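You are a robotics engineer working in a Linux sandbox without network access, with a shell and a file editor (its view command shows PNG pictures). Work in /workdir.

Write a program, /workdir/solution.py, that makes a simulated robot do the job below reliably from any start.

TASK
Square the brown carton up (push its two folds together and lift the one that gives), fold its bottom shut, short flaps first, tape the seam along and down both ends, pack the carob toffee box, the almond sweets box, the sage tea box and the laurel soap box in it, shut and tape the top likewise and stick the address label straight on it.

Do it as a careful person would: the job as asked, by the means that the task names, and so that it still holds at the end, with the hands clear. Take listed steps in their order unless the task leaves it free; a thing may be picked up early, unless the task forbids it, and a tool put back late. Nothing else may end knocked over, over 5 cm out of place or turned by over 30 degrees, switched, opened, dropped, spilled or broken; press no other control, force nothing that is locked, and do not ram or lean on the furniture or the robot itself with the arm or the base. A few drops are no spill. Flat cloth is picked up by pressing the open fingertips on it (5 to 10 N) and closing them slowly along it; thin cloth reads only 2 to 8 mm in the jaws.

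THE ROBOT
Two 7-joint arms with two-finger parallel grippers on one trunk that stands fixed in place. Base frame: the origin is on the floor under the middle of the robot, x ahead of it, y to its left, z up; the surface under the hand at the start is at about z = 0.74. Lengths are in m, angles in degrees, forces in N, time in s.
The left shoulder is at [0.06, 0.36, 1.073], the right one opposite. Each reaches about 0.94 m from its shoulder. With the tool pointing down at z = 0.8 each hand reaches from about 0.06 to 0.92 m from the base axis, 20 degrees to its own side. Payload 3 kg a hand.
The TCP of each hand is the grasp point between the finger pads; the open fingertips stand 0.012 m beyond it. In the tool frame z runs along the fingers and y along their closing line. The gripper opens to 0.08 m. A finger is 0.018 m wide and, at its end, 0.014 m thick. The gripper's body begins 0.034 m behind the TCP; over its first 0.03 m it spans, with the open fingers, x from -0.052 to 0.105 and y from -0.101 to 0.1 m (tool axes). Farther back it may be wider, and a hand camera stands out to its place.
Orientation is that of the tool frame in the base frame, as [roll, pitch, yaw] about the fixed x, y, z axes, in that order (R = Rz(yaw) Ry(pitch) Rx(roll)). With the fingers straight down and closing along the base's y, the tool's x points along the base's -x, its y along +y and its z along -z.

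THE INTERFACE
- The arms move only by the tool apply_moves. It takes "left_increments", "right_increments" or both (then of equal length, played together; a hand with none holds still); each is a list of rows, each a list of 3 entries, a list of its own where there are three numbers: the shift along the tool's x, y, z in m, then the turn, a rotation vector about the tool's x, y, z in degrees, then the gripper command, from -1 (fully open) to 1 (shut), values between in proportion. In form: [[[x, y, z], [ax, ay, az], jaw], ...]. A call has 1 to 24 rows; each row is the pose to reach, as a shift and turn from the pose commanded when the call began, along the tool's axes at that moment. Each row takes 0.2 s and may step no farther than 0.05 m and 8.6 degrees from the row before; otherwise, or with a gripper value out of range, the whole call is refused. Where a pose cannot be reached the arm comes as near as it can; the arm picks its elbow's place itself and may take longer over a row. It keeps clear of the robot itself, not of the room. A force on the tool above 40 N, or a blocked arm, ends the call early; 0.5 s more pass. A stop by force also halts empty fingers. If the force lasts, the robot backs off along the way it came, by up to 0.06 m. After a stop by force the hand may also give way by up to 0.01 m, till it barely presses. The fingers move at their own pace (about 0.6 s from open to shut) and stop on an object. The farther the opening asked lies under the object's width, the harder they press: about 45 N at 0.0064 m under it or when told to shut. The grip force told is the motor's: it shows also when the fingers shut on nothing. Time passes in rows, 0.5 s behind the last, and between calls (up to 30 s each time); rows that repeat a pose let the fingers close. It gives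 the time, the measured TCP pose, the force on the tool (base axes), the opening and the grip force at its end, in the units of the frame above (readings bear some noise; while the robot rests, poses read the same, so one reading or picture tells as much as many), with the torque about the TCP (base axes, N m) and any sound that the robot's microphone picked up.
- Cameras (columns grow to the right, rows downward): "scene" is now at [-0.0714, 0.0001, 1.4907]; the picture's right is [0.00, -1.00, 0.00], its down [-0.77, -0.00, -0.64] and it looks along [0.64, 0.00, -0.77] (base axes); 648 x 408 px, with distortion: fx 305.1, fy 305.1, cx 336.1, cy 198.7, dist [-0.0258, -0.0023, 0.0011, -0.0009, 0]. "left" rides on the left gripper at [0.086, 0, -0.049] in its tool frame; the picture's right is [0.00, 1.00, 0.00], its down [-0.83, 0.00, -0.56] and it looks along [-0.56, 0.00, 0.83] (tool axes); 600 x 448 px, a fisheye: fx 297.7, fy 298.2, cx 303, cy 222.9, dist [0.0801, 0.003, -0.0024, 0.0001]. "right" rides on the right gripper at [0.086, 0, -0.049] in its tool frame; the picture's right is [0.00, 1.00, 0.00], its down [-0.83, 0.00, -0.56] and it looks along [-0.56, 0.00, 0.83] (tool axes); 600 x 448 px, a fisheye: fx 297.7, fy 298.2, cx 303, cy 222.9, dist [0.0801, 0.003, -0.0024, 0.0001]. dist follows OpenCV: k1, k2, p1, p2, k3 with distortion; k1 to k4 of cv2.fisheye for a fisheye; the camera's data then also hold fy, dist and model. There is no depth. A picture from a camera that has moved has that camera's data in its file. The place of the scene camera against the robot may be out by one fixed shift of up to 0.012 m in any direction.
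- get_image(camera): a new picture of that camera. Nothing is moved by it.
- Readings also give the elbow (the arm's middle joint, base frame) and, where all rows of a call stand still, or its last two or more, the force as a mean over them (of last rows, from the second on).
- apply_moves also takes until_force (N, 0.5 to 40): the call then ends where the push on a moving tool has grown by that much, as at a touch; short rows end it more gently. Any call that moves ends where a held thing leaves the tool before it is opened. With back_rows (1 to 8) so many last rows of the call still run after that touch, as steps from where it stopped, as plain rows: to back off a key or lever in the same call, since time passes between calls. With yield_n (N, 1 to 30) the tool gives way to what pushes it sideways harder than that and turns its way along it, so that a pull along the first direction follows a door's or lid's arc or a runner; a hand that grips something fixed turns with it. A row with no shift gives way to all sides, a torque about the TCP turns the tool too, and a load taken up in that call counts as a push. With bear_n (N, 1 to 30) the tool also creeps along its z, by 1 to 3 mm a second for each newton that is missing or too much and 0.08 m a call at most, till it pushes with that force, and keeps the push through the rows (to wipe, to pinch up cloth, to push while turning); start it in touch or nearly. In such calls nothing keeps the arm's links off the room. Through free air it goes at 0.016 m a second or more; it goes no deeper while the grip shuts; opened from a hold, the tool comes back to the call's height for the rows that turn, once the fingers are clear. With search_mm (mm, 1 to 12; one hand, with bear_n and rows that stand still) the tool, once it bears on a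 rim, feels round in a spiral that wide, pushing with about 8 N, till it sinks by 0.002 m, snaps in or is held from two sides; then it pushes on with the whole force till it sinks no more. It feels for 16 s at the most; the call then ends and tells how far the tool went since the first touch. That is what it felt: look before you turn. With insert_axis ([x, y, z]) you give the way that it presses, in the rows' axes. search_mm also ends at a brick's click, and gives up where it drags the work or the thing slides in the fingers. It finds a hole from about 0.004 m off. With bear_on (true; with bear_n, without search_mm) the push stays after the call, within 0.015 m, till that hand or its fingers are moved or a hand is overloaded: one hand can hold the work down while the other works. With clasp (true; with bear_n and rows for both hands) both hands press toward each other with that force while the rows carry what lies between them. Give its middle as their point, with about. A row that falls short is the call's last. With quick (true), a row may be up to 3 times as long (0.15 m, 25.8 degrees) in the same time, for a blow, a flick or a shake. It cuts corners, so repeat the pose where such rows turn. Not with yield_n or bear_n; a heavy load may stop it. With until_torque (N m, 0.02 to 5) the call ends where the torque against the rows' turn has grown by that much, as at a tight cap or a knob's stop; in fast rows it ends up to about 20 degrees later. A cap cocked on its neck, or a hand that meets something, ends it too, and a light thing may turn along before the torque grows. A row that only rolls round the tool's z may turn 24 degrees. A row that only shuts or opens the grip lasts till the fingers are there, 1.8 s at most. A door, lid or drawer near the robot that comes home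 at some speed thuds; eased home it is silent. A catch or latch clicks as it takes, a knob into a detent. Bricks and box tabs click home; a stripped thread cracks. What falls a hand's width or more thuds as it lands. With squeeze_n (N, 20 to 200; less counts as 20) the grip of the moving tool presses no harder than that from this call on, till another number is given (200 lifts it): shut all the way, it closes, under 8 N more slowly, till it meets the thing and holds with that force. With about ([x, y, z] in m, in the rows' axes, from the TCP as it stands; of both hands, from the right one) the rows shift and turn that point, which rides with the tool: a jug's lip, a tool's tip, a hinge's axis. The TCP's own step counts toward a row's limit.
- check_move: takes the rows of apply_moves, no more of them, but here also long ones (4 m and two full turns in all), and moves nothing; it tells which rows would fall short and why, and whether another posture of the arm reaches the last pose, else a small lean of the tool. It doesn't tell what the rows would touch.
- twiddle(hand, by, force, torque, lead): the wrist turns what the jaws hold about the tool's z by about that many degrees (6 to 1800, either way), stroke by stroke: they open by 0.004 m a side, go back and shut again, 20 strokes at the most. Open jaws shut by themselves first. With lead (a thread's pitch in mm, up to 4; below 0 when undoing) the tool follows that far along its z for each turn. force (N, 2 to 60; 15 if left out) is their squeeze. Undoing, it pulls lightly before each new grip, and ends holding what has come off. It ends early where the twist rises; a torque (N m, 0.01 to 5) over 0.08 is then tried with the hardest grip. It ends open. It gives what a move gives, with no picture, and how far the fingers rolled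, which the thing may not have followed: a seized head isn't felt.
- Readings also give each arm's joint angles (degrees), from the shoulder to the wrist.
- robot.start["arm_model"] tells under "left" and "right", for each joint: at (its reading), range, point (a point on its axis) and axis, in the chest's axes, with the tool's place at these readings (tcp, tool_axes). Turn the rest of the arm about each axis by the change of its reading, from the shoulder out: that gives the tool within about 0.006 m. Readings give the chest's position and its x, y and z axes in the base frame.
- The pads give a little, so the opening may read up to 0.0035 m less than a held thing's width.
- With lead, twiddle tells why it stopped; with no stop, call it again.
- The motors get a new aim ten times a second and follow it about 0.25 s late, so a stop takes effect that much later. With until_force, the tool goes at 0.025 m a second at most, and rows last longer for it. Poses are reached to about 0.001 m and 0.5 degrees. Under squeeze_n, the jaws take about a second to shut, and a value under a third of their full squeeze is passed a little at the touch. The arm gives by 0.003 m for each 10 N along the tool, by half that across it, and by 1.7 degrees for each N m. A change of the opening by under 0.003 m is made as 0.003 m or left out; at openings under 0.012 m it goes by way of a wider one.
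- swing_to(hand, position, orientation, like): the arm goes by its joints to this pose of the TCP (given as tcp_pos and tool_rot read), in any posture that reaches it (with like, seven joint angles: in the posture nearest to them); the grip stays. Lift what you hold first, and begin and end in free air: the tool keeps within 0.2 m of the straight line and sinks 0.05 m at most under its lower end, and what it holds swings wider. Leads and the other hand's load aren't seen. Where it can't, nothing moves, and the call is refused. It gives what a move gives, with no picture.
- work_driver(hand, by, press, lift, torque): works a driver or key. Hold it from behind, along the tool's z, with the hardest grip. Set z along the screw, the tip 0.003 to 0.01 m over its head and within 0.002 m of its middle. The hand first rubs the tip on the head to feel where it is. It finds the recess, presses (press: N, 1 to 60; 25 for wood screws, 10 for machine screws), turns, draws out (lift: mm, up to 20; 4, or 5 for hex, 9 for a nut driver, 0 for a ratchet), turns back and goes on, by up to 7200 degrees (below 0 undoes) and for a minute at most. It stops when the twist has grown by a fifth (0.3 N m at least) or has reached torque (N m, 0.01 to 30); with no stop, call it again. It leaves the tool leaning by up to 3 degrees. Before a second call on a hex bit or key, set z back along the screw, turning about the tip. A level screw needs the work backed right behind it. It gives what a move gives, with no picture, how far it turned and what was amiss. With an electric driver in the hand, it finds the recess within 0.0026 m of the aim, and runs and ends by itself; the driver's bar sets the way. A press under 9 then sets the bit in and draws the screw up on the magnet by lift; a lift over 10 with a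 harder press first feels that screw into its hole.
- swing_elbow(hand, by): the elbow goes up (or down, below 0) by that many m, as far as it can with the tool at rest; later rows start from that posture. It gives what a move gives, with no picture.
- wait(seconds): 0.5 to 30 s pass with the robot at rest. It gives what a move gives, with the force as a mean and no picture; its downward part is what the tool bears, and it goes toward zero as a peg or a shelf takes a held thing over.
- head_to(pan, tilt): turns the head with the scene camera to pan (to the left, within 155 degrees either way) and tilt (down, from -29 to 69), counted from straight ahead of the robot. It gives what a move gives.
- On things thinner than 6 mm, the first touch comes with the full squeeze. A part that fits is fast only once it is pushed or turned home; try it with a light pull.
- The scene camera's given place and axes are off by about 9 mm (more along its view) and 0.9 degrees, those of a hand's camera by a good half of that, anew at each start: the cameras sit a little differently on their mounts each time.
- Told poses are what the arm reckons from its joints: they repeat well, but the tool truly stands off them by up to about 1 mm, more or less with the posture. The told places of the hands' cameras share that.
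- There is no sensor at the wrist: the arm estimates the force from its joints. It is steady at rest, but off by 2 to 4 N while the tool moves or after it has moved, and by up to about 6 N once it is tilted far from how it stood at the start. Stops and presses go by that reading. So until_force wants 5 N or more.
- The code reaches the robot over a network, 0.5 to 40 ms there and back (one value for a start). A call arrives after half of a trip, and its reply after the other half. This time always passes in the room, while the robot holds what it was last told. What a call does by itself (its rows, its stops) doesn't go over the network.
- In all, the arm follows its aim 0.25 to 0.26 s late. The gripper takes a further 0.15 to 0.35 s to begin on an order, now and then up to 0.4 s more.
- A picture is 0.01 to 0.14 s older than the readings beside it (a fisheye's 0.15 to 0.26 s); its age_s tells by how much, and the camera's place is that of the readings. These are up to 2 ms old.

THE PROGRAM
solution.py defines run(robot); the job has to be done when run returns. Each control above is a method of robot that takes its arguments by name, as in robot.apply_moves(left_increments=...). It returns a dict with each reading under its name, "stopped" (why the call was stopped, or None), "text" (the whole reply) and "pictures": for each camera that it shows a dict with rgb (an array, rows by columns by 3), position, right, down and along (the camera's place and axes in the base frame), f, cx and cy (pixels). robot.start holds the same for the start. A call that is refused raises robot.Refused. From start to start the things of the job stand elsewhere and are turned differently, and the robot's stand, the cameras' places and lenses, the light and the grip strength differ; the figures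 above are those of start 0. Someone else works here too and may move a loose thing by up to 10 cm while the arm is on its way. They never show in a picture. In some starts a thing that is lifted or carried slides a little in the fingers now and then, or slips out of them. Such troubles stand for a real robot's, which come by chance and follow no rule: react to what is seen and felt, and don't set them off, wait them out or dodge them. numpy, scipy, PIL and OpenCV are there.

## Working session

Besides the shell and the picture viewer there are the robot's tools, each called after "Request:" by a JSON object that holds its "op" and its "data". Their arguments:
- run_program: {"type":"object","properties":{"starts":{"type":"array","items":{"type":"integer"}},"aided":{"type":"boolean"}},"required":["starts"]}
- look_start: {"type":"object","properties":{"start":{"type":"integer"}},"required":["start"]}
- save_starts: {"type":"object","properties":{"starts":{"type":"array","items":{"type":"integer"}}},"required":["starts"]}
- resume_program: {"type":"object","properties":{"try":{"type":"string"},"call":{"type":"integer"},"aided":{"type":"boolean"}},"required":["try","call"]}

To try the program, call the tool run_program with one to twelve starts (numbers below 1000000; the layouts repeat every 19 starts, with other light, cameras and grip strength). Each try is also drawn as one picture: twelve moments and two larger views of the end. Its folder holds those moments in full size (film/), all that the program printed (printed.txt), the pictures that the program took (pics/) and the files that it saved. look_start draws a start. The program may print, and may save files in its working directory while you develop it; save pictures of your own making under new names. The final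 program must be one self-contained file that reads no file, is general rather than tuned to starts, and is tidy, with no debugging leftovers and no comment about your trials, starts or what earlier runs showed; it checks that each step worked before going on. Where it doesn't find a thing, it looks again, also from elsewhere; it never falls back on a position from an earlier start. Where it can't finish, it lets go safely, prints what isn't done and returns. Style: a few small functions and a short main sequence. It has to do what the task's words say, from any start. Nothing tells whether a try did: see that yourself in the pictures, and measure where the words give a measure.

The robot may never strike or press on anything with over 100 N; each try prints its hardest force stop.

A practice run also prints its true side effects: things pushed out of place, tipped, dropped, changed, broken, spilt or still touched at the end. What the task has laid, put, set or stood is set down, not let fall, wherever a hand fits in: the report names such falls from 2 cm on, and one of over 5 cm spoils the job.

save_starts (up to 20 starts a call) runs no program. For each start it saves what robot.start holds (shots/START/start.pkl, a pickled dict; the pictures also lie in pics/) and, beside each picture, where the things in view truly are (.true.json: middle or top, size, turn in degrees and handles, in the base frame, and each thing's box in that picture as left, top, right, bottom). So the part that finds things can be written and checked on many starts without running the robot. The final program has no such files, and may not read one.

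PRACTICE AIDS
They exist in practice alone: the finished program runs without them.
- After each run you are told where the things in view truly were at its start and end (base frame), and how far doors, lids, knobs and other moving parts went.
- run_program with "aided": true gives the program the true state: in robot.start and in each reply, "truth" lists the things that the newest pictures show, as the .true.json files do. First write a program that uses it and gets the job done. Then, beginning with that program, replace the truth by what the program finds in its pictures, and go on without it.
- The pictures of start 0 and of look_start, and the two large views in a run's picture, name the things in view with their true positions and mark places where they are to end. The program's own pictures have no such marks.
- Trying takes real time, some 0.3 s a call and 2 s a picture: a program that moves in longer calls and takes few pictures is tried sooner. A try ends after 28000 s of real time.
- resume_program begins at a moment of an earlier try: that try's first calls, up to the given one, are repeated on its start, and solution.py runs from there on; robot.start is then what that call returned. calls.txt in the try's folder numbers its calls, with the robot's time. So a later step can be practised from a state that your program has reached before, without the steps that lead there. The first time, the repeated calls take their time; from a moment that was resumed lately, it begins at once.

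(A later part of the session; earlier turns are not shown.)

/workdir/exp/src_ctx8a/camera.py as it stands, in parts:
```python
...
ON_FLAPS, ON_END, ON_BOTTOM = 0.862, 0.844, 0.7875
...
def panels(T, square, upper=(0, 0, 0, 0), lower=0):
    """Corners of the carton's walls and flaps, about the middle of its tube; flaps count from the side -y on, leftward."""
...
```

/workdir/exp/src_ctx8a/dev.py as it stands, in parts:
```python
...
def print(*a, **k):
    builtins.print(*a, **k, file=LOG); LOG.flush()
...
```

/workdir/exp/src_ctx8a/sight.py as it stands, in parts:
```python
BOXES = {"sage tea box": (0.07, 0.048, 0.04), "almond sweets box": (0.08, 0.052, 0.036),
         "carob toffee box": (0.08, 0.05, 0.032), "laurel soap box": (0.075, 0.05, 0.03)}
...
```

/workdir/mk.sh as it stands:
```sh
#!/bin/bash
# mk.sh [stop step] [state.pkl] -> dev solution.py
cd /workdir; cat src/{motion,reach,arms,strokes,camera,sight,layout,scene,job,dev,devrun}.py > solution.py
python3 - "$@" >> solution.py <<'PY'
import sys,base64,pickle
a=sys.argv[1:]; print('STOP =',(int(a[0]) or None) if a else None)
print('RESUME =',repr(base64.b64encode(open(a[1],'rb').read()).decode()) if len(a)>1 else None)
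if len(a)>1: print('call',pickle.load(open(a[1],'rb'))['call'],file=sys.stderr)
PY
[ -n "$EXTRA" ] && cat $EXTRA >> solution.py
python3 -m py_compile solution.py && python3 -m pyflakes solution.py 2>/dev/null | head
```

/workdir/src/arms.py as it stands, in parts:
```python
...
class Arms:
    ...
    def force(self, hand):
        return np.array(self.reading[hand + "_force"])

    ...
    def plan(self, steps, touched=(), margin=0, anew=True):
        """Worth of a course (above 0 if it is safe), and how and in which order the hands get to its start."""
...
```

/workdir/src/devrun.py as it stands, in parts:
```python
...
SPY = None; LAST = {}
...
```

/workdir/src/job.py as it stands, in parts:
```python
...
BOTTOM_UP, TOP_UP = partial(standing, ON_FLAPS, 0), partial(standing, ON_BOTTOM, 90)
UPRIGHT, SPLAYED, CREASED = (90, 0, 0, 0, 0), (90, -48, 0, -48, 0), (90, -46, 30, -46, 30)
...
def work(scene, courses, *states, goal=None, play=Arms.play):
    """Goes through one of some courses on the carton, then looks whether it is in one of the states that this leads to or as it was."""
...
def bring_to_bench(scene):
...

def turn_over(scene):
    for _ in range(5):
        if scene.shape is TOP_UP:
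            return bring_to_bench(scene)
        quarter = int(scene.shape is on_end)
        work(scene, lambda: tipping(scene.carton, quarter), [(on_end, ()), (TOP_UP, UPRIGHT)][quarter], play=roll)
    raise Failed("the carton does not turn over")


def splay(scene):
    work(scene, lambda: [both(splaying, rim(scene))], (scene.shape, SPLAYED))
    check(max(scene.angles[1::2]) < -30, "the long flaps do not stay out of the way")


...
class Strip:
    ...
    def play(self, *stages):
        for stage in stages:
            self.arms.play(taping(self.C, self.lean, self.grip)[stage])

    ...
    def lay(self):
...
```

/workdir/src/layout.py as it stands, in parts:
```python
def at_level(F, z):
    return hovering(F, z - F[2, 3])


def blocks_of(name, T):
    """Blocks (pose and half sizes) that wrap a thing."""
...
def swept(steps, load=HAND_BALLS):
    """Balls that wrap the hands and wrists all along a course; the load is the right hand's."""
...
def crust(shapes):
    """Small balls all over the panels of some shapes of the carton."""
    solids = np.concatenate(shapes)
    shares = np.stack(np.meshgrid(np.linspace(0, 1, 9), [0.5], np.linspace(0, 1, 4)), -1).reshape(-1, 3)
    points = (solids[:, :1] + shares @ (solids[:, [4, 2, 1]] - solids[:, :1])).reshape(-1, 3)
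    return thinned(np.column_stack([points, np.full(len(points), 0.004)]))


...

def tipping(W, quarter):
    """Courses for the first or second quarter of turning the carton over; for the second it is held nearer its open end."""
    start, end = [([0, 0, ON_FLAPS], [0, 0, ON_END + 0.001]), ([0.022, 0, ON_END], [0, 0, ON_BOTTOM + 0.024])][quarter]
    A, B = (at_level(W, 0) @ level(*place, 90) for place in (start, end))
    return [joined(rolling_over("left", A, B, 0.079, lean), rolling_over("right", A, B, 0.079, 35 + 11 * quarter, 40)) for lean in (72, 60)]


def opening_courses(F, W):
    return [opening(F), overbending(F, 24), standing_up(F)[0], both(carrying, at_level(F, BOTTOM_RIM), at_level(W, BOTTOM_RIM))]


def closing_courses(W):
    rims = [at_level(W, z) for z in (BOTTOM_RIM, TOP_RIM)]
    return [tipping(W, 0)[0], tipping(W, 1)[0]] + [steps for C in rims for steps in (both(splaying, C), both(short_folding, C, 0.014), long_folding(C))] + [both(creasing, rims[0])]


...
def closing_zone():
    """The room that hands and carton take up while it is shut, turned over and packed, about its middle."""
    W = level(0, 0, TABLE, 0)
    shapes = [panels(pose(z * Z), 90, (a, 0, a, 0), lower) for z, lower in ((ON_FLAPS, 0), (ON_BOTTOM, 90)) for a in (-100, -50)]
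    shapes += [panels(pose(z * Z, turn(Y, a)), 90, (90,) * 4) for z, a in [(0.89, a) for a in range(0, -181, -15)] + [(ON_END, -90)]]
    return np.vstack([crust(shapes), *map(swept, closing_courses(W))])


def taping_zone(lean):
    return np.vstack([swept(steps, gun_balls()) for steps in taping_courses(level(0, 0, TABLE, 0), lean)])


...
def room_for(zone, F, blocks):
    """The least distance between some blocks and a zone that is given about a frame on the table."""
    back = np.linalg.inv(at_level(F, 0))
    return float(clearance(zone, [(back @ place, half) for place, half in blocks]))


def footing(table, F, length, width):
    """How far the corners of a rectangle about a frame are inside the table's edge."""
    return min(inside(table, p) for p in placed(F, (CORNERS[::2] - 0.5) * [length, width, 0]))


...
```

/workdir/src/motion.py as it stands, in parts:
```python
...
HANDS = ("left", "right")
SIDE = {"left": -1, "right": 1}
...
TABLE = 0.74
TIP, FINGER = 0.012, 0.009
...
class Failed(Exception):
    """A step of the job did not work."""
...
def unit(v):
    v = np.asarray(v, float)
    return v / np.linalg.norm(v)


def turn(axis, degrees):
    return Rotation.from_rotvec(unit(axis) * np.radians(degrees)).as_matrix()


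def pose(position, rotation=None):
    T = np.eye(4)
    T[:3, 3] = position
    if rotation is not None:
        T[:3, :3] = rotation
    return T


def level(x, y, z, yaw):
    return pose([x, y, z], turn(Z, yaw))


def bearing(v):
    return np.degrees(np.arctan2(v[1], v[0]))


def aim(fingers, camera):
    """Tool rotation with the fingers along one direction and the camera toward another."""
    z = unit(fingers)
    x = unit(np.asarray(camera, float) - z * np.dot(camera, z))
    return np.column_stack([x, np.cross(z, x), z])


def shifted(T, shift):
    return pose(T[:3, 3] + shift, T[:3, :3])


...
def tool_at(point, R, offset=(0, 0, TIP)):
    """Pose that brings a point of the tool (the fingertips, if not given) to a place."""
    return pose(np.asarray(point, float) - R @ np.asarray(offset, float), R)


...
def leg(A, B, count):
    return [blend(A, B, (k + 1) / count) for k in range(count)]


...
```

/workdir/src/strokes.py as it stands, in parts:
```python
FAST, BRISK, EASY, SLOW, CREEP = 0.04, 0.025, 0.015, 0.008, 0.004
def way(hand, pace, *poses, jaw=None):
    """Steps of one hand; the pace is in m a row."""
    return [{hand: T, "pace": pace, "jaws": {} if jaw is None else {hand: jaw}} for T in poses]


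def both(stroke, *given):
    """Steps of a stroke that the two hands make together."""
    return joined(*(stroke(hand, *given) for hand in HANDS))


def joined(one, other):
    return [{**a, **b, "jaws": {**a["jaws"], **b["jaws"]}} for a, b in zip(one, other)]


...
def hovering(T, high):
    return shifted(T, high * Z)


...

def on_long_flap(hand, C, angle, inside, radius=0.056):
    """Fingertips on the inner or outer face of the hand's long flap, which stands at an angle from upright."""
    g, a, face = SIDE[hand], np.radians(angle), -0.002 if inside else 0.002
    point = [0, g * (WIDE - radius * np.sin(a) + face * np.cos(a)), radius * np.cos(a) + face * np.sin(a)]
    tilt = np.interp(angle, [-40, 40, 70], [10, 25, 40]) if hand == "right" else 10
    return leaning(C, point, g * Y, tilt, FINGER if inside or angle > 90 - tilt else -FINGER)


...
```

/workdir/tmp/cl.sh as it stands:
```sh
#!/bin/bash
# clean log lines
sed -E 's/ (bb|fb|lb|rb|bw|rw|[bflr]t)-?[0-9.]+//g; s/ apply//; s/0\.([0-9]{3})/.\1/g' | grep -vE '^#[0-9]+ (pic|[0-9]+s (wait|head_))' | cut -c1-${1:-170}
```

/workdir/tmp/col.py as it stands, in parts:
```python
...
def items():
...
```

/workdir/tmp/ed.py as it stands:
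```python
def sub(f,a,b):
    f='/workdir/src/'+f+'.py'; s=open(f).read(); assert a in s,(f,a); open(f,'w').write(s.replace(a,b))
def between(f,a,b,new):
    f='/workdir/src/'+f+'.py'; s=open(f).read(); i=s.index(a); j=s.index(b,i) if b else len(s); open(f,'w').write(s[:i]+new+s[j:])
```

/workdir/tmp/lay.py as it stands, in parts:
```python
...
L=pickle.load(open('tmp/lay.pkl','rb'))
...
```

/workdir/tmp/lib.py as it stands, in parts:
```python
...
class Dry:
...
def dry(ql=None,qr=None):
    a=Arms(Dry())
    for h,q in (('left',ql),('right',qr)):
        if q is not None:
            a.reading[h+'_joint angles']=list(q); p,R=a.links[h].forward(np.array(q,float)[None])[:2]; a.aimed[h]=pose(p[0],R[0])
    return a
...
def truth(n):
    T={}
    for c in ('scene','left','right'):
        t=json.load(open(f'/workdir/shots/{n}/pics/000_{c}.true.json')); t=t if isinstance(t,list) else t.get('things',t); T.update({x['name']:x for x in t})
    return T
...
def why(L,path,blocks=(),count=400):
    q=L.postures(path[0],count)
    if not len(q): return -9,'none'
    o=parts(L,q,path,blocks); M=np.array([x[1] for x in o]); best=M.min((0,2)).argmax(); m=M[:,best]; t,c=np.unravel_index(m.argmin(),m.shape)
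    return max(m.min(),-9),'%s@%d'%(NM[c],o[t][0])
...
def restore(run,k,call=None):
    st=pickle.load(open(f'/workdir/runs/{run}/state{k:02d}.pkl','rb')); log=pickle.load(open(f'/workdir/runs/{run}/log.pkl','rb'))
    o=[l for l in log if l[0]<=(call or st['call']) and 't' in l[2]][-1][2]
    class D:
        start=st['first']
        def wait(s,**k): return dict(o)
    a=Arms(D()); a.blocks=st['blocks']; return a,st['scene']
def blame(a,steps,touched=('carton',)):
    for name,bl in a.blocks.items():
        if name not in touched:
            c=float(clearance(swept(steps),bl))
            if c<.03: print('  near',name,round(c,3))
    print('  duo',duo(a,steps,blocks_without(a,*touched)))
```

View /workdir/tmp/a.jpg

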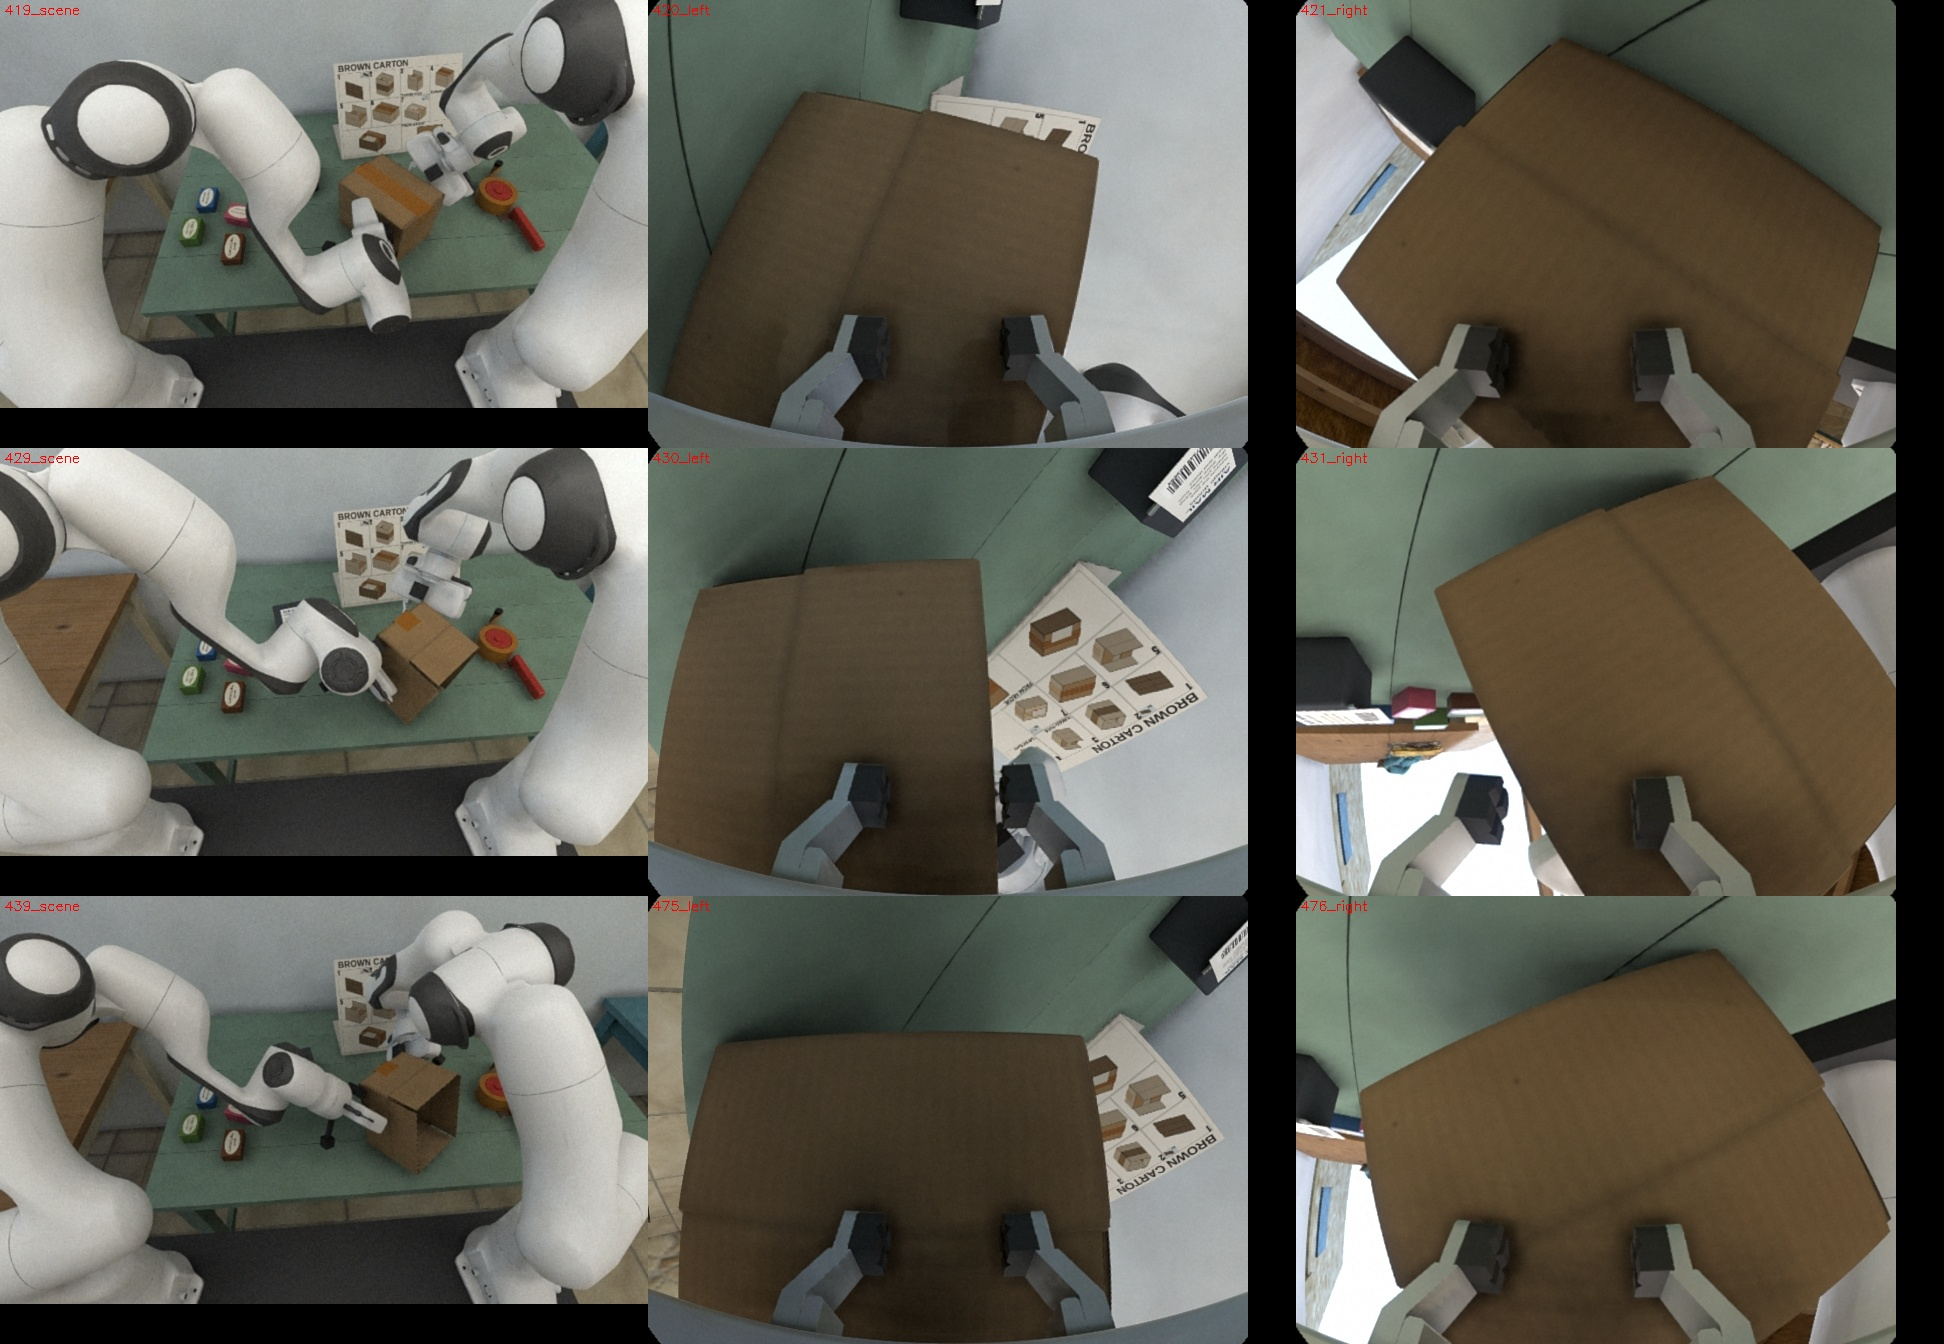

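```bash
cd /workdir; python3 - <<'EOF'
import cv2,numpy as np
P='runs/068_start5/pics/'
ims=[]
for n in (419,423,425,427,429,433,464,468,470,472,474,478):
    im=cv2.imread(P+'%d_scene.png'%n)[110:340,290:520]; im=cv2.resize(im,None,fx=1.4,fy=1.4,interpolation=cv2.INTER_CUBIC); cv2.putText(im,str(n),(4,16),0,.6,(0,0,255),2); ims.append(im)
cv2.imwrite('tmp/a.jpg',np.vstack([np.hstack(ims[:6]),np.hstack(ims[6:])]))
EOF
grep -v pic runs/046*/log.txt | tmp/cl.sh 150 | head -40; sed -n '/STEP 3/,/STEP 4/p' runs/067_start5/log.txt | tmp/cl.sh 150 | grep -B14 -m1 'look bottom'
```

```text
ready [0.05 0.48 3.52] [('l', array([-33.,  55., 124., 140., -87., 102.,  61.])), ('r', array([ -96.,   32.,  106.,  124.,   19.,   65., -147.]))]
#2 320s L[.466 -.086 1.137] F[0.2 1.7 -0.8] w50 lw89.9
#3 325s swing L[.313 -.031 1.137] F[0.8 0.6 0.7] w50 lw89.9
#4 326s L[.313 -.030 1.035] F[-0.7 0.6 2.2] w50 lw89.9
#5 327s R[.411 -.528 1.137] F[-0.2 -2.7 0.5] w50 lw89.9
#6 331s swing R[.548 -.228 1.137] F[-2.4 -3.5 1.5] w50 lw89.9
#7 333s R[.547 -.228 1.035] F[-3.0 -2.3 1.5] w50 lw89.9
#8 334s L[.327 -.045 .893] F[-1.0 -0.3 3.3] w50 R[.531 -.215 .893] F[-3.7 -3.0 -0.4] w50 lw89.9
#9 336s L[.342 -.058 .863] F[-2.8 -0.2 3.1] w50 R[.516 -.202 .863] F[-3.1 -3.8 0.4] w50 lw89.9
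#10 337s L[.357 -.072 .863] F[-9.2 7.3 4.6] w50 R[.500 -.191 .863] F[4.3 -9.3 -1.4] w50 lw89.9
#11 342s L[.400 -.040 .890] F[-6.9 6.3 1.2] w50 R[.543 -.159 .889] F[5.9 -7.1 2.5] w50 lw89.9
#12 343s L[.399 -.040 .864] F[-6.9 6.1 2.1] w50 R[.543 -.159 .864] F[7.0 -7.0 1.9] w50 lw89.9
#13 345s L[.400 -.040 .850] F[-6.5 5.4 0.2] w50 R[.543 -.160 .849] F[6.8 -7.4 2.7] w50 lw89.9
#14 346s L[.384 -.026 .849] F[1.9 -2.3 -0.3] w50 R[.558 -.171 .849] F[-0.3 -2.3 2.2] w50 lw89.9
#15 348s L[.353 -.001 1.019] F[0.3 0.6 -0.7] w50 R[.589 -.198 1.020] F[0.0 -1.2 2.5] w50 lw89.9
    {'name': 'brown carton right wall', 'centre': [0.47, -.099, .945], 'moves': 'turns', 'axis': [0.64, 0.77, 0.0], 'pivot': [.412, -.051, .944], 'now
    {'name': 'brown carton back wall', 'centre': [.529, -.148, .843], 'moves': 'turns', 'axis': [0.64, 0.77, 0.0], 'pivot': [.528, -.147, .944], 'now'
ready [0.67 0.74 3.95] [('l', array([ 29., -32.,  28., 148., -34.,  36.,  31.])), ('r', 0)]
#18 349s L[.353 -.001 1.137] F[1.4 -0.2 -1.9] w50
#19 355s swing L[.351 -.003 1.137] F[-1.0 -0.7 -0.2] w50
#20 356s L[.349 -.003 1.018] F[-0.4 -0.3 2.4] w50
#21 358s R[.586 -.200 1.018] F[-3.2 -1.3 1.4] w50
#22 360s L[.363 -.017 .876] F[-0.4 -0.9 1.8] w50 R[.570 -.187 .876] F[-2.0 -2.3 0.3] w50
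#23 362s L[.379 -.031 .847] F[-0.7 0.7 1.7] w50 R[.554 -.175 .846] F[-2.9 -3.6 -0.3] w50
#24 364s L[.395 -.045 .846] F[-7.5 6.5 2.5] w50 R[.539 -.163 .846] F[2.1 -6.6 -0.7] w50
#25 369s L[.400 -.039 .850] F[-3.3 5.1 2.1] w50 R[.543 -.158 .850] F[4.8 -8.1 1.5] w50
#26 370s L[.399 -.040 .811] F[-2.7 4.5 2.4] w50 R[.543 -.158 .811] F[2.2 -5.9 1.9] w50
#27 371s L[.400 -.039 .797] F[-2.5 3.7 2.1] w50 R[.543 -.158 .796] F[3.7 -6.1 1.9] w50
#28 373s L[.383 -.025 .796] F[2.8 -0.9 -0.1] w50 R[.558 -.170 .796] F[-1.6 -2.1 2.2] w50
#29 374s L[.352 -.001 .967] F[0.6 1.3 0.6] w50 R[.589 -.197 .967] F[0.3 -2.5 3.3] w50
    {'name': 'brown carton back top flap', 'centre': [.528, -.148, .871], 'handles': [[.527, -.148, .901]], 'moves': 'turns', 'axis': [-0.64, -0.77, 0
    {'name': 'brown carton front top flap', 'centre': [.411, -.052, .871], 'handles': [[.411, -.052, .901]], 'moves': 'turns', 'axis': [0.64, 0.77, 0.
    {'name': 'brown carton back wall', 'centre': [.529, -.149, .787], 'moves': 'turns', 'axis': [0.0, 0.0, -1.0], 'pivot': [.591, -0.07, .787], 'now':
    {'name': 'brown carton right top flap', 'centre': [.534, -.021, .867], 'handles': [[.534, -.021, .897]], 'moves': 'turns', 'axis': [0.77, -0.63, 0
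    {'name': 'brown carton left top flap', 'centre': [.405, -.179, .867], 'handles': [[.405, -.179, .897]], 'moves': 'turns', 'axis': [-0.77, 0.63, 0.
    {'name': 'brown carton right wall', 'centre': [.534, -.021, .787], 'moves': 'turns', 'axis': [0.0, 0.0, -1.0], 'pivot': [.475, .025, .787], 'now':
    {'name': 'brown carton left wall', 'centre': [.405, -.179, .787], 'moves': 'turns', 'axis': [0.0, 0.0, -1.0], 'pivot': [.464, -.225, .787], 'now':
ready [1.   1.   0.89] [('l', 0), ('r', 0)]
#31 376s L[.373 -.020 .969] F[-1.1 1.0 -0.5] w28 lw89.9
#32 378s R[.566 -.180 .969] F[0.1 -2.5 0.2] w12 lw89.9
  look lying (.420,-.131,-78) [73] sh0.20 err[0 1] yaw-0.0 tilt0 lw73 1s
#188 337s R[.461 -.321 .994] F[-3.0 -1.4 0.1] w40 lw73.3
#189 338s L[.388 .017 .994] F[-0.1 0.2 1.1] w40 lw73.3
  ready 1 / 3 3.54 r0l0 4s
  look lying (.421,-.132,-78) [73] sh0.88 err[-1 1] yaw-0.2 tilt0 lw73 0s
#194 342s L[.390 .006 .853] F[0.6 0.6 1.4] w43 R[.459 -.314 .853] F[-0.8 -0.1 -0.4] w43 lw73.3
#195 343s L[.394 -.014 .823] F[-1.1 -0.2 2.1] w43 R[.454 -.294 .823] F[-1.3 0.6 0.4] w43 lw73.3
#196 345s L[.400 -.038 .823] F[-2.0 8.9 0.3] w43 R[.449 -.269 .825] F[1.1 -10.9 0.0] w43 lw89.0
#197 346s L[.400 -.038 .823] F[-1.8 9.2 0.1] w43 R[.449 -.269 .824] F[1.3 -10.7 0.0] w43 lw89.4
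#198 351s L[.401 -.017 .898] F[-2.4 8.0 3.6] w43 R[.451 -.247 .900] F[1.3 -10.0 0.3] w43 lw89.7
#199 352s L[.401 -.016 .879] F[-3.0 9.1 2.1] w43 R[.451 -.247 .880] F[0.8 -10.2 1.1] w43 lw89.8
#200 353s L[.402 -.016 .864] F[-2.6 9.1 1.6] w43 R[.450 -.246 .865] F[0.6 -10.0 2.8] w43 lw90.0
#201 354s L[.396 .003 .867] F[-0.4 -0.6 2.8] w43 R[.454 -.266 .868] F[-2.8 0.1 -0.2] w43 lw87.5
#202 356s L[.388 .036 1.037] F[0.3 -1.6 0.9] w43 R[.461 -.301 1.036] F[-0.6 -2.4 0.4] w43 lw87.5
  look bottom (.421,-.130,-78) [87  5  1  3  0] sh0.46 err[-2 0] yaw0.9 tilt90 lw88 1s
```

View /workdir/tmp/a.jpg

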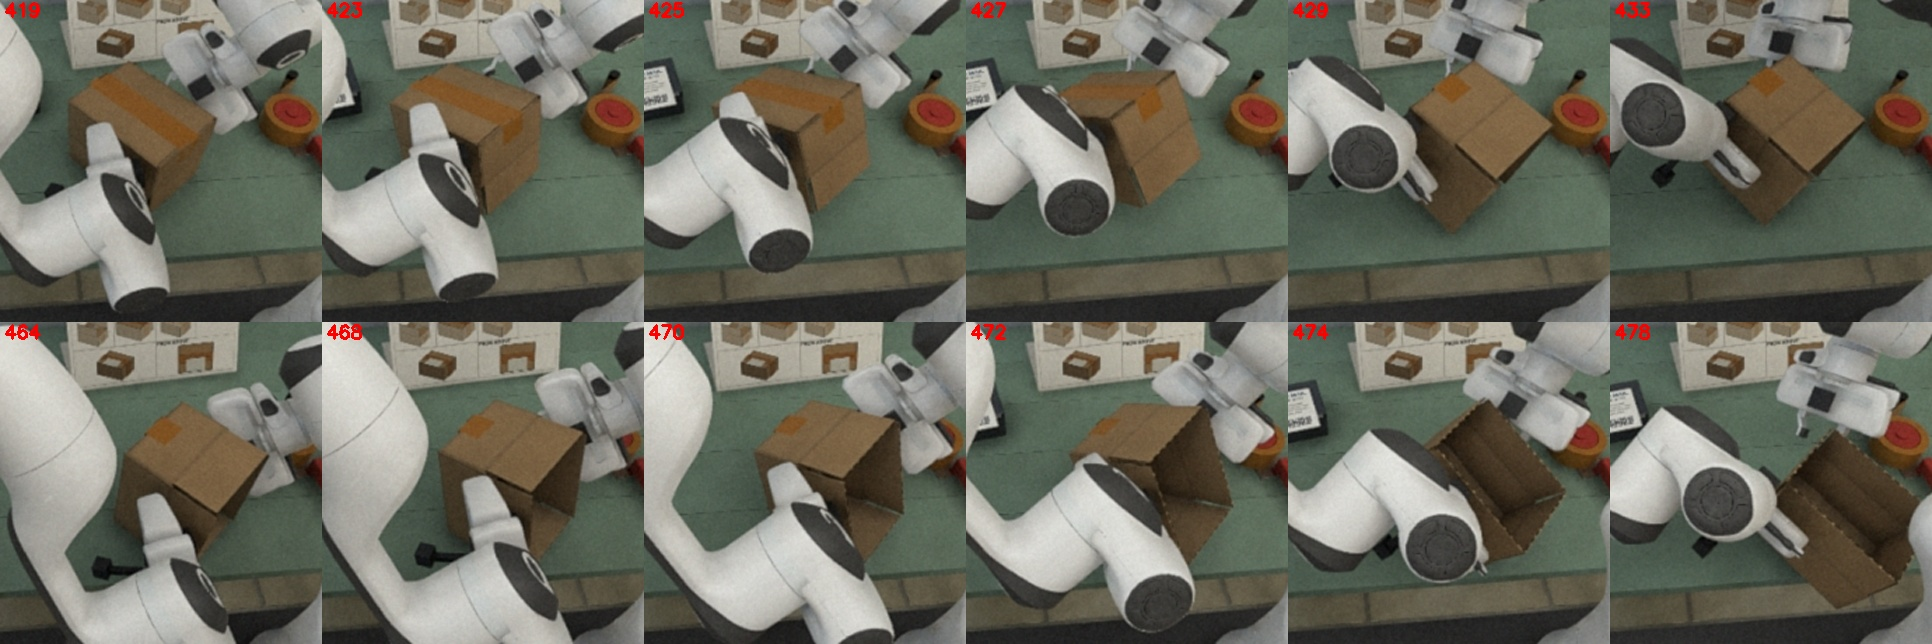

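```bash
cd /workdir; cat src/reach.py | head -60; cat tmp/lay.py
```

```text
def clearance(balls, blocks):
    """Least distance of balls (x, y, z, radius along the last axis) from blocks (pose, half sizes)."""
    least = np.full(balls.shape[:-2], 1.0)
    for place, half in blocks:
        over = np.abs((balls[..., :3] - place[:3, 3]) @ place[:3, :3]) - half
        distance = np.linalg.norm(np.maximum(over, 0), axis=-1) + np.minimum(over.max(-1), 0)
        least = np.minimum(least, (distance - balls[..., 3]).min(-1))
    return least


def apart(one, other):
    """Least distance between two sets of balls."""
    distance = np.linalg.norm(one[..., :, None, :3] - other[..., None, :, :3], axis=-1)
    return (distance - one[..., :, None, 3] - other[..., None, :, 3]).min((-1, -2))


HAND_BALLS = np.array([[0, y, -0.058, 0.03] for y in (-0.072, -0.025, 0.025, 0.072)]
                      + [[0, -0.072, -0.085, 0.03], [0, 0.072, -0.085, 0.03], [0, -0.07, -0.13, 0.028],
                         [-0.032, 0, -0.061, 0.025], [0.094, 0, -0.064, 0.023], [0, -0.03, -0.008, 0.02], [0, 0.03, -0.008, 0.02]])
WRIST_BALLS = np.array([[0, 0, -0.24, 0.052], [0, 0, -0.185, 0.05], [0, 0, -0.13, 0.047]])
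ROOM = [(pose([0.6, 0, TABLE - 0.1]), np.array([0.4, 1.0, 0.1])), (pose([-0.15, 0, 1.0]), np.array([0.1, 0.15, 0.6]))]


def carried(balls, p, R):
    """Balls given in the tool's frame, for many tool poses."""
    centres = p[:, None] + balls[:, :3] @ R.transpose(0, 2, 1)
    return np.concatenate([centres, np.broadcast_to(balls[:, 3:], (len(p), len(balls), 1))], -1)


class Linkage:
    """Kinematics of one arm, for many postures at once."""

    def __init__(self, start, hand):
        model = start["arm_model"][hand]
        chest = pose(start["chest position"], np.array(start["chest axes"]).T)
        self.zero = np.array(model["at"], float)
        self.limits = np.array(model["range"], float).T
        self.axes = np.array([unit(chest[:3, :3] @ a) for a in model["axis"]])
        self.points = np.array(model["point"]) @ chest[:3, :3].T + chest[:3, 3]
        self.tool = chest @ pose(model["tcp"], Rotation.from_matrix(np.array(model["tool_axes"]).T).as_matrix())
        self.cross = np.array([np.cross(np.eye(3), a) for a in self.axes])
        self.side = SIDE[hand]
        self.load = HAND_BALLS

    def forward(self, q):
        """Tool position, tool rotation, and each joint's axis and point."""
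        angle = np.radians(q - self.zero)[..., None, None]
        spins = np.eye(3) + np.sin(angle) * self.cross + (1 - np.cos(angle)) * (self.cross @ self.cross)
        R, t, axes, points = np.tile(np.eye(3), (len(q), 1, 1)), np.zeros((len(q), 3)), [], []
        for i in range(7):
            axes.append(R @ self.axes[i])
            points.append(R @ self.points[i] + t)
            R = R @ spins[:, i]
            t = points[-1] - R @ self.points[i]
        return R @ self.tool[:3, 3] + t, R @ self.tool[:3, :3], np.stack(axes, 1), np.stack(points, 1)

    def toward(self, q, T, rounds):
        """Least joint motion toward a tool pose, as the arm makes it; also what is left of the way."""
exec(open('tmp/lib.py').read())
import time
L=pickle.load(open('tmp/lay.pkl','rb'))
def home():
    a=dry()
    for h in HANDS:
        q,m=a.links[h].toward(a.joints(h)[None],pose([.48,-SIDE[h]*.46,1.16],aim(-Z,-X)),20); a.reading[h+'_joint angles']=list(q[0]); p,R=a.links[h].forward(q)[:2]; a.aimed[h]=pose(p[0],R[0])
    return a
def f(T): return '(%.2f,%.2f,%d)'%(*T[:2,3],round(bearing(T[:,0])))
_fw=first_workable
def first_workable(options,worth,works,what):
    n=[0]
    def w(o): n[0]+=1; return works(o)
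    try: return _fw(options,worth,w,what)
    finally: print('[%d]'%n[0],end='')
if __name__=='__main__':
  lean=float(sys.argv[1]); cz,oz=closing_zone(),opening_zone()
  for n in map(int,sys.argv[2:]):
    l=L[n]; a=home(); th=l['things']; a.blocks={k:blocks_of(k,T) for k,T in th.items()}; t0=time.time(); print(n,end=' ')
    try:
        W,ln=choose_bench(a,l['table'],th,lean); print('W',f(W),'lean',ln,int(1000*room_for(cz,W,fixtures(a))),int(1000*room_for(taping_zone(ln),W,fixtures(a))),end=' ')
        O=choose_opening(a,l['table'],l['flat'],W); print('O',f(O),int(1000*room_for(oz,O,fixtures(a))),'from',f(l['flat']),end=' ')
        pickle.dump((W,O),open(f'tmp/WO{n}.pkl','wb'))
    except Failed as e: print(e,end=' ')
    print('%.0fs'%(time.time()-t0),flush=True)
```

```bash
cd /workdir; cat > tmp/tq.py <<'EOF'
exec(open('tmp/lib.py').read())
log=pickle.load(open(glob.glob('runs/%s*'%sys.argv[1])[0]+'/log.pkl','rb')); D={l[0]:l[2] for l in log if 't' in l[2]}
r=int(sys.argv[2])
for c in map(int,sys.argv[3:]):
    for h in HANDS:
        o=D[c]; R=Rotation.from_euler('xyz',o[h+'_tool_rot'],degrees=True).as_matrix()
        F=np.array(o[h+'_force'])-D[r][h+'_force']; T=np.array(o[h+'_torque'])-D[r][h+'_torque']
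        print(c,h,'F tool',(R.T@F).round(1),'T',(R.T@T).round(2),'line point mm',(1000*R.T@np.cross(F,T)/(F@F)).round())
EOF
python3 tmp/tq.py 068 11 12 13 17 21; python3 tmp/tq.py 068 56 58 62;  python3 tmp/tq.py 046 9 10 11; python3 tmp/tq.py 067_start5 195 197 199
```

```text
12 left F tool [ 5.3  1.3 -4.4] T [-0.08  0.01 -0.12] line point mm [-2. 21.  4.]
12 right F tool [ 5.8  1.2 -5.4] T [ 0.27 -0.07 -0.17] line point mm [ -9.  -7. -12.]
13 left F tool [ 8.   1.5 -6.4] T [-0.03 -0.05 -0.13] line point mm [-5. 12. -3.]
13 right F tool [ 8.4  1.7 -7.6] T [ 0.18  0.02 -0.3 ] line point mm [-2.  8. -1.]
17 left F tool [ 8.3 -1.4 -6.5] T [-0.   -0.22  0.18] line point mm [-15. -13. -16.]
17 right F tool [ 8.1  2.5 -6.1] T [0.37 0.07 0.01] line point mm [  4. -22.  -3.]
21 left F tool [ 7.9 -2.2 -5.8] T [-0.08 -0.16  0.15] line point mm [-12.  -7. -14.]
21 right F tool [10.   0.7 -6.2] T [ 0.05 -0.24 -0.09] line point mm [-11.   4. -18.]
58 left F tool [ 8.3  0.9 -5.5] T [ 0.31 -0.02  0.01] line point mm [ -1. -18.  -5.]
58 right F tool [ 6.8 -1.6 -7.7] T [-0.21  0.05 -0.02] line point mm [ 4. 16. -0.]
62 left F tool [ 8.5 -1.  -5.1] T [ 0.07 -0.06  0.09] line point mm [ -4. -11.  -4.]
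62 right F tool [ 5.3 -0.3 -8.2] T [-0.18  0.41  0.01] line point mm [35. 15. 22.]
10 left F tool [ 8.5  1.9 -4.9] T [ 0.01 -0.76 -0.07] line point mm [-39.   5. -65.]
10 right F tool [ 8.1  1.5 -4.5] T [ 0.07 -0.7  -0.06] line point mm [-37.   2. -66.]
11 left F tool [ 6.5  2.8 -3.5] T [-0.42 -0.69  0.1 ] line point mm [-34.  13. -53.]
11 right F tool [ 5.5 -2.4 -7.8] T [ 0.18 -0.1  -0.13] line point mm [-5. -8. -1.]
197 left F tool [ 8.9  1.  -3.6] T [ 0.22 -0.8  -0.16] line point mm [-33.   7. -79.]
197 right F tool [ 9.7 -0.1 -6.4] T [ 0.15 -0.86 -0.07] line point mm [-41.  -2. -62.]
199 left F tool [ 7.6  0.1 -5.6] T [-0.2  -0.37 -0.15] line point mm [-24.  25. -32.]
199 right F tool [ 8.9  0.7 -6.4] T [ 0.07 -0.63  0.08] line point mm [-33.  -9. -47.]
```

```bash
cd /workdir
python3 - <<'EOF'
exec(open('tmp/ed.py').read())
sub('strokes','''def on_long_flap(''','''def toppling(hand, A, W):
    """A fingertip on each long wall makes an axle at a pose; the carton hangs from it on end, and is then rolled over its lower edge onto a frame."""
    def clasp(F, spare=-0.003, lift=0):
        return hovering(F, lift) @ tool_at([0, g * (0.079 + spare), 0], turn(Z, -6 * g) @ aim(-Z - g * Y, g * Y), (-FINGER, g * 0.037, TIP))

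    g = SIDE[hand]
    arc = [W @ pose([0.06 + 0.186 * np.sin(a), 0, 0.186 * np.cos(a)]) for a in np.radians([20, 10, 0, -10, -20, -35, -50, -68])]
    end = W @ pose([-0.075, 0, 0.068])
    hang = leg(at_level(A, 0.955), at_level(arc[0], 0.955), 3)
    return (way(hand, FAST, clasp(at_level(A, 1.0), 0.055), clasp(A, 0.045, 0.03), jaw=0.05) + way(hand, 0.01, clasp(A, 0.025)) + way(hand, CREEP, clasp(A))
            + way(hand, SLOW, *map(clasp, hang + arc + [end]), clasp(end, 0.02)) + way(hand, FAST, clasp(end, 0.045, 0.03), clasp(end, 0.055, 0.19)))


def on_long_flap(''')
between('layout','def tipping(','def opening_courses','''def turning_over(C, W, stands_on_end=False):
    place = [0.02, 0, ON_END + 0.075] if stands_on_end else [0.075, 0, ON_FLAPS - 0.02]
    return both(toppling, at_level(C, 0) @ pose(place), W)


''')
sub('layout','[tipping(W, 0)[0], tipping(W, 1)[0]]','[turning_over(W, W)]')
sub('layout','''    shapes += [panels(pose(z * Z, turn(Y, a)), 90, (90,) * 4) for z, a in [(0.89, a) for a in range(0, -181, -15)] + [(ON_END, -90)]]
''','''    shapes += [panels(pose([s, 0, z], turn(Y, a)), 90, (90,) * 4) for s, z, a in ((0.105, ON_END, -90), (0.03, 0.85, -130), (-0.04, ON_BOTTOM, 180))]
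''')
between('job','def turn_over(','def splay(','''def turn_over(scene):
    for _ in range(4):
        if scene.shape is TOP_UP:
            return bring_to_bench(scene)
        work(scene, lambda: [turning_over(scene.carton, scene.bench, scene.shape is on_end)], (TOP_UP, UPRIGHT), (on_end, ()), goal=scene.bench, play=roll)
    raise Failed("the carton does not turn over")


''')
EOF
grep -n "def at_level" -A3 src/layout.py; cat > tmp/x2.py <<'EOF'

def roll(arms, steps):
    def squeeze():
        return (arms.force("right") - arms.force("left")) @ line / 2
    def show():
        arms.robot.get_image(camera="scene"); t = SPY.truth.get('brown carton'); print('   TRUE', np.round(t['centre'], 3), t['yaw'], t['tilt'])
    line = unit(steps[3]["right"][:3, 3] - steps[3]["left"][:3, 3])
    arms.play(steps[:3])
    rest = squeeze()
    arms.play(steps[3:4])
    closer = np.clip((13 + rest - squeeze()) / 4000, 0, 0.004) * line
    for k, step in enumerate(steps[3:]):
        arms.play([{**step, "left": shifted(step["left"], closer), "right": shifted(step["right"], -closer)}])
        show()
        if k in (0, 4): arms.robot.get_image(camera="left"); arms.robot.get_image(camera="right")
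EOF
EXTRA=tmp/x2.py ./mk.sh 10 runs/067_start5/state09.pkl; OMP_NUM_THREADS=1 python3 - <<'EOF'
exec(open('tmp/lib.py').read())
for n in (5,13,2,7,10,4):
    a,s=restore('067_start%d'%n,9); st=turning_over(s['carton'],s['bench']); print(n,s['bench'][:2,3],bearing(s['bench'][:,0]).round(),a.plan(st,['carton'])[0]); blame(a,st)
EOF
```

```text
3:def at_level(F, z):
4-    return hovering(F, z - F[2, 3])
5-
6-
5 [ 0.42 -0.18] -144.0 -0.010402867127825743
  near label 0.015
  duo (np.float64(-0.010402867127825743), 'l:j7@2')
13 [ 0.42 -0.22] -144.0 -0.21602959703506014
  near carob toffee box -0.004
  duo (np.float64(-0.21602959703506014), 'l:hand@17')
2 [ 0.4  -0.18] -138.0 -0.06666666666666667
  near label 0.009
  duo (np.float64(-0.06666666666666667), 'l:j2@16')
7 [ 0.46 -0.18] -143.0 2.9916019220691705
  near label 0.02
  duo (np.float64(0.3164951034103903), 'l:j7@2')
10 [ 0.46 -0.18] -155.0 -0.3736320241262702
  near label -0.007
  duo (np.float64(-0.37363171986668187), 'l:hand@15')
4 [ 0.42 -0.18] -144.0 -0.05441018742626701
  near label 0.008
  near tape gun 0.024
  duo (np.float64(0.12465656945353203), 'l:j2@16')call 363
```

```bash
cd /workdir; cat > tmp/scanP.py <<'EOF'
exec(open('tmp/lib.py').read())
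def top(hand,A,W,lean,tilt=45,f=1,s0=.06):
    def clasp(F, spare=-0.003, lift=0):
        R=turn(Z,-6*g*f)@aim(-Z*np.cos(np.radians(tilt))-g*Y*np.sin(np.radians(tilt)),g*Y)
        return hovering(F, lift) @ tool_at([0, g * (0.079 + spare), 0], turn(Y,lean)@R, (-FINGER, g*f * 0.037, TIP))
    g = SIDE[hand]
    arc = [W @ pose([s0 + 0.186 * np.sin(a), 0, 0.186 * np.cos(a)]) for a in np.radians([20, 0, -20, -45, -68])]
    end = W @ pose([-0.075, 0, 0.068])
    hang = leg(at_level(A, 0.955), at_level(arc[0], 0.955), 1)
    return [clasp(at_level(A, 1.0), 0.055), clasp(A, 0.045, 0.03),clasp(A),*map(clasp, hang + arc + [end]), clasp(end, 0.045, 0.03), clasp(end, 0.055, 0.19)]
a=dry()
Ws=[level(x,y,TABLE,211-280*(x-.46)+o) for x,y,o in ((.38,-.12,0),(.38,-.24,6),(.42,-.18,-6),(.46,-.1,6),(.46,-.26,-6),(.5,-.18,0))]
if __name__=='__main__':
  for hand in HANDS:
    for lean in (-30,-15,0,15,30,45):
        print(hand,lean,*['%.2f %s;'%why(a.links[hand],top(hand,at_level(W,0)@pose([.075,0,.842]),W,lean),(),200) for W in Ws],flush=True)
EOF
OMP_NUM_THREADS=1 python3 tmp/scanP.py
```

```text
left -30 -0.07 j2@3; -3.00 room@2; 0.99 miss@11; 0.99 miss@3; 1.00 miss@1; 1.00 miss@3;
left -15 0.15 j4@11; -2.15 miss@1; -1.05 miss@1; 0.73 j7@1; 0.99 miss@1; 1.00 miss@3;
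left 0 0.16 j4@11; 0.26 j7@1; 0.09 j7@1; 0.97 j4@1; 0.87 miss@1; 0.98 miss@1;
left 15 0.24 j4@11; 0.78 j7@1; 0.97 j5@8; 0.74 j5@9; 0.99 miss@11; 0.90 miss@11;
left 30 0.51 j4@11; 1.00 miss@2; 0.37 j7@11; 0.44 j5@8; 0.99 miss@1; 0.60 j5@9;
left 45 0.29 room@1; 0.87 room@1; 0.99 miss@2; 0.52 j7@11; 0.96 j5@8; -0.64 miss@8;
right -30 1.00 miss@10; 1.00 miss@10; 1.00 miss@10; 0.99 miss@8; 1.00 miss@10; 1.00 miss@8;
right -15 1.00 miss@10; 1.00 miss@10; 1.00 miss@10; 1.00 miss@8; 1.00 miss@10; 1.00 miss@8;
right 0 1.00 miss@10; 1.00 miss@10; 1.00 miss@2; 1.00 miss@8; 1.00 miss@2; 1.00 miss@8;
right 15 1.00 miss@2; 1.00 miss@10; 1.00 miss@2; 1.00 miss@2; 1.00 miss@2; 1.00 miss@7;
right 30 1.00 miss@7; 1.00 miss@10; 1.00 miss@2; 1.00 miss@7; 1.00 miss@2; 1.00 miss@7;
right 45 1.00 miss@3; 1.00 miss@2; 0.82 j7@2; 0.99 miss@3; 0.98 j4@3; 0.57 j4@3;
```

```bash
cd /workdir; cat > tmp/scanQ.py <<'EOF'
exec(open('tmp/lay.py').read().replace("__main__","no")); exec(open('tmp/scanP.py').read().replace("__main__","no").split('\n',1)[1])
def rooms(zone):
    out=[]
    for n in range(19):
        l=L[n]; fx=[b for k,T in l['things'].items() if k not in BOXES for b in blocks_of(k,T)]
        out.append([min(room_for(zone,W,fx),footing(l['table'],W,.2,.15)+.01) for W in B])
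    return np.array(out)
B=[level(x, y, TABLE, 211 - 280 * (x - 0.46) + askew) for x in np.arange(0.38, 0.53, 0.02) for y in np.arange(-0.28, -.05, 0.02) for askew in (-6, 0, 6)]
W=level(0,0,TABLE,0)
shapes = [panels(pose(z * Z), 90, (a, 0, a, 0), lower) for z, lower in ((ON_FLAPS, 0), (ON_BOTTOM, 90)) for a in (-100, -50)]
base=np.minimum(rooms(np.vstack([crust(shapes),*map(swept,closing_courses(W)[1:])])),rooms(taping_zone(0)))
pr=lambda n,r: print('%-14s'%n,*['%4d'%(1000*min(v,.06)) for v in r.max(1)],flush=True)
print(' '*14,*['%4d'%n for n in range(19)]); pr('base',base)
for s0,ll,lr in ((.06,20,0),(.09,20,0),(.09,0,0),(.09,20,20)):
    st=joined(*[way(h,.01,*top(h,pose([.075,0,.842]),W,le,s0=s0)) for h,le in (('left',ll),('right',lr))])
    z=np.vstack([swept(st),crust([panels(pose([s0+.045, 0, ON_END], turn(Y, -90)), 90, (90,) * 4)])])
    pr(str((s0,ll,lr)),np.minimum(base,rooms(z)))
EOF
OMP_NUM_THREADS=1 python3 tmp/scanQ.py
```

```text
                  0    1    2    3    4    5    6    7    8    9   10   11   12   13   14   15   16   17   18
base             60   54   36   29   36   36   60   60   47   44   48   38   60   60  -20   40   57   40   60
(0.06, 20, 0)    45   29   33   27   32   35   50   37   35   41   40   28   60   60  -24   25   36   27   58
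(0.09, 20, 0)    54   42   33   29   32   35   55   47   35   41   40   28   60   60  -24   28   46   31   60
(0.09, 0, 0)     42   30   30   27   30   35   36   33   35   36   40   28   58   60  -24   28   46   31   53
(0.09, 20, 20)   54   43   34   29   33   36   55   50   35   43   40   31   60   60  -24   30   49   31   60
```

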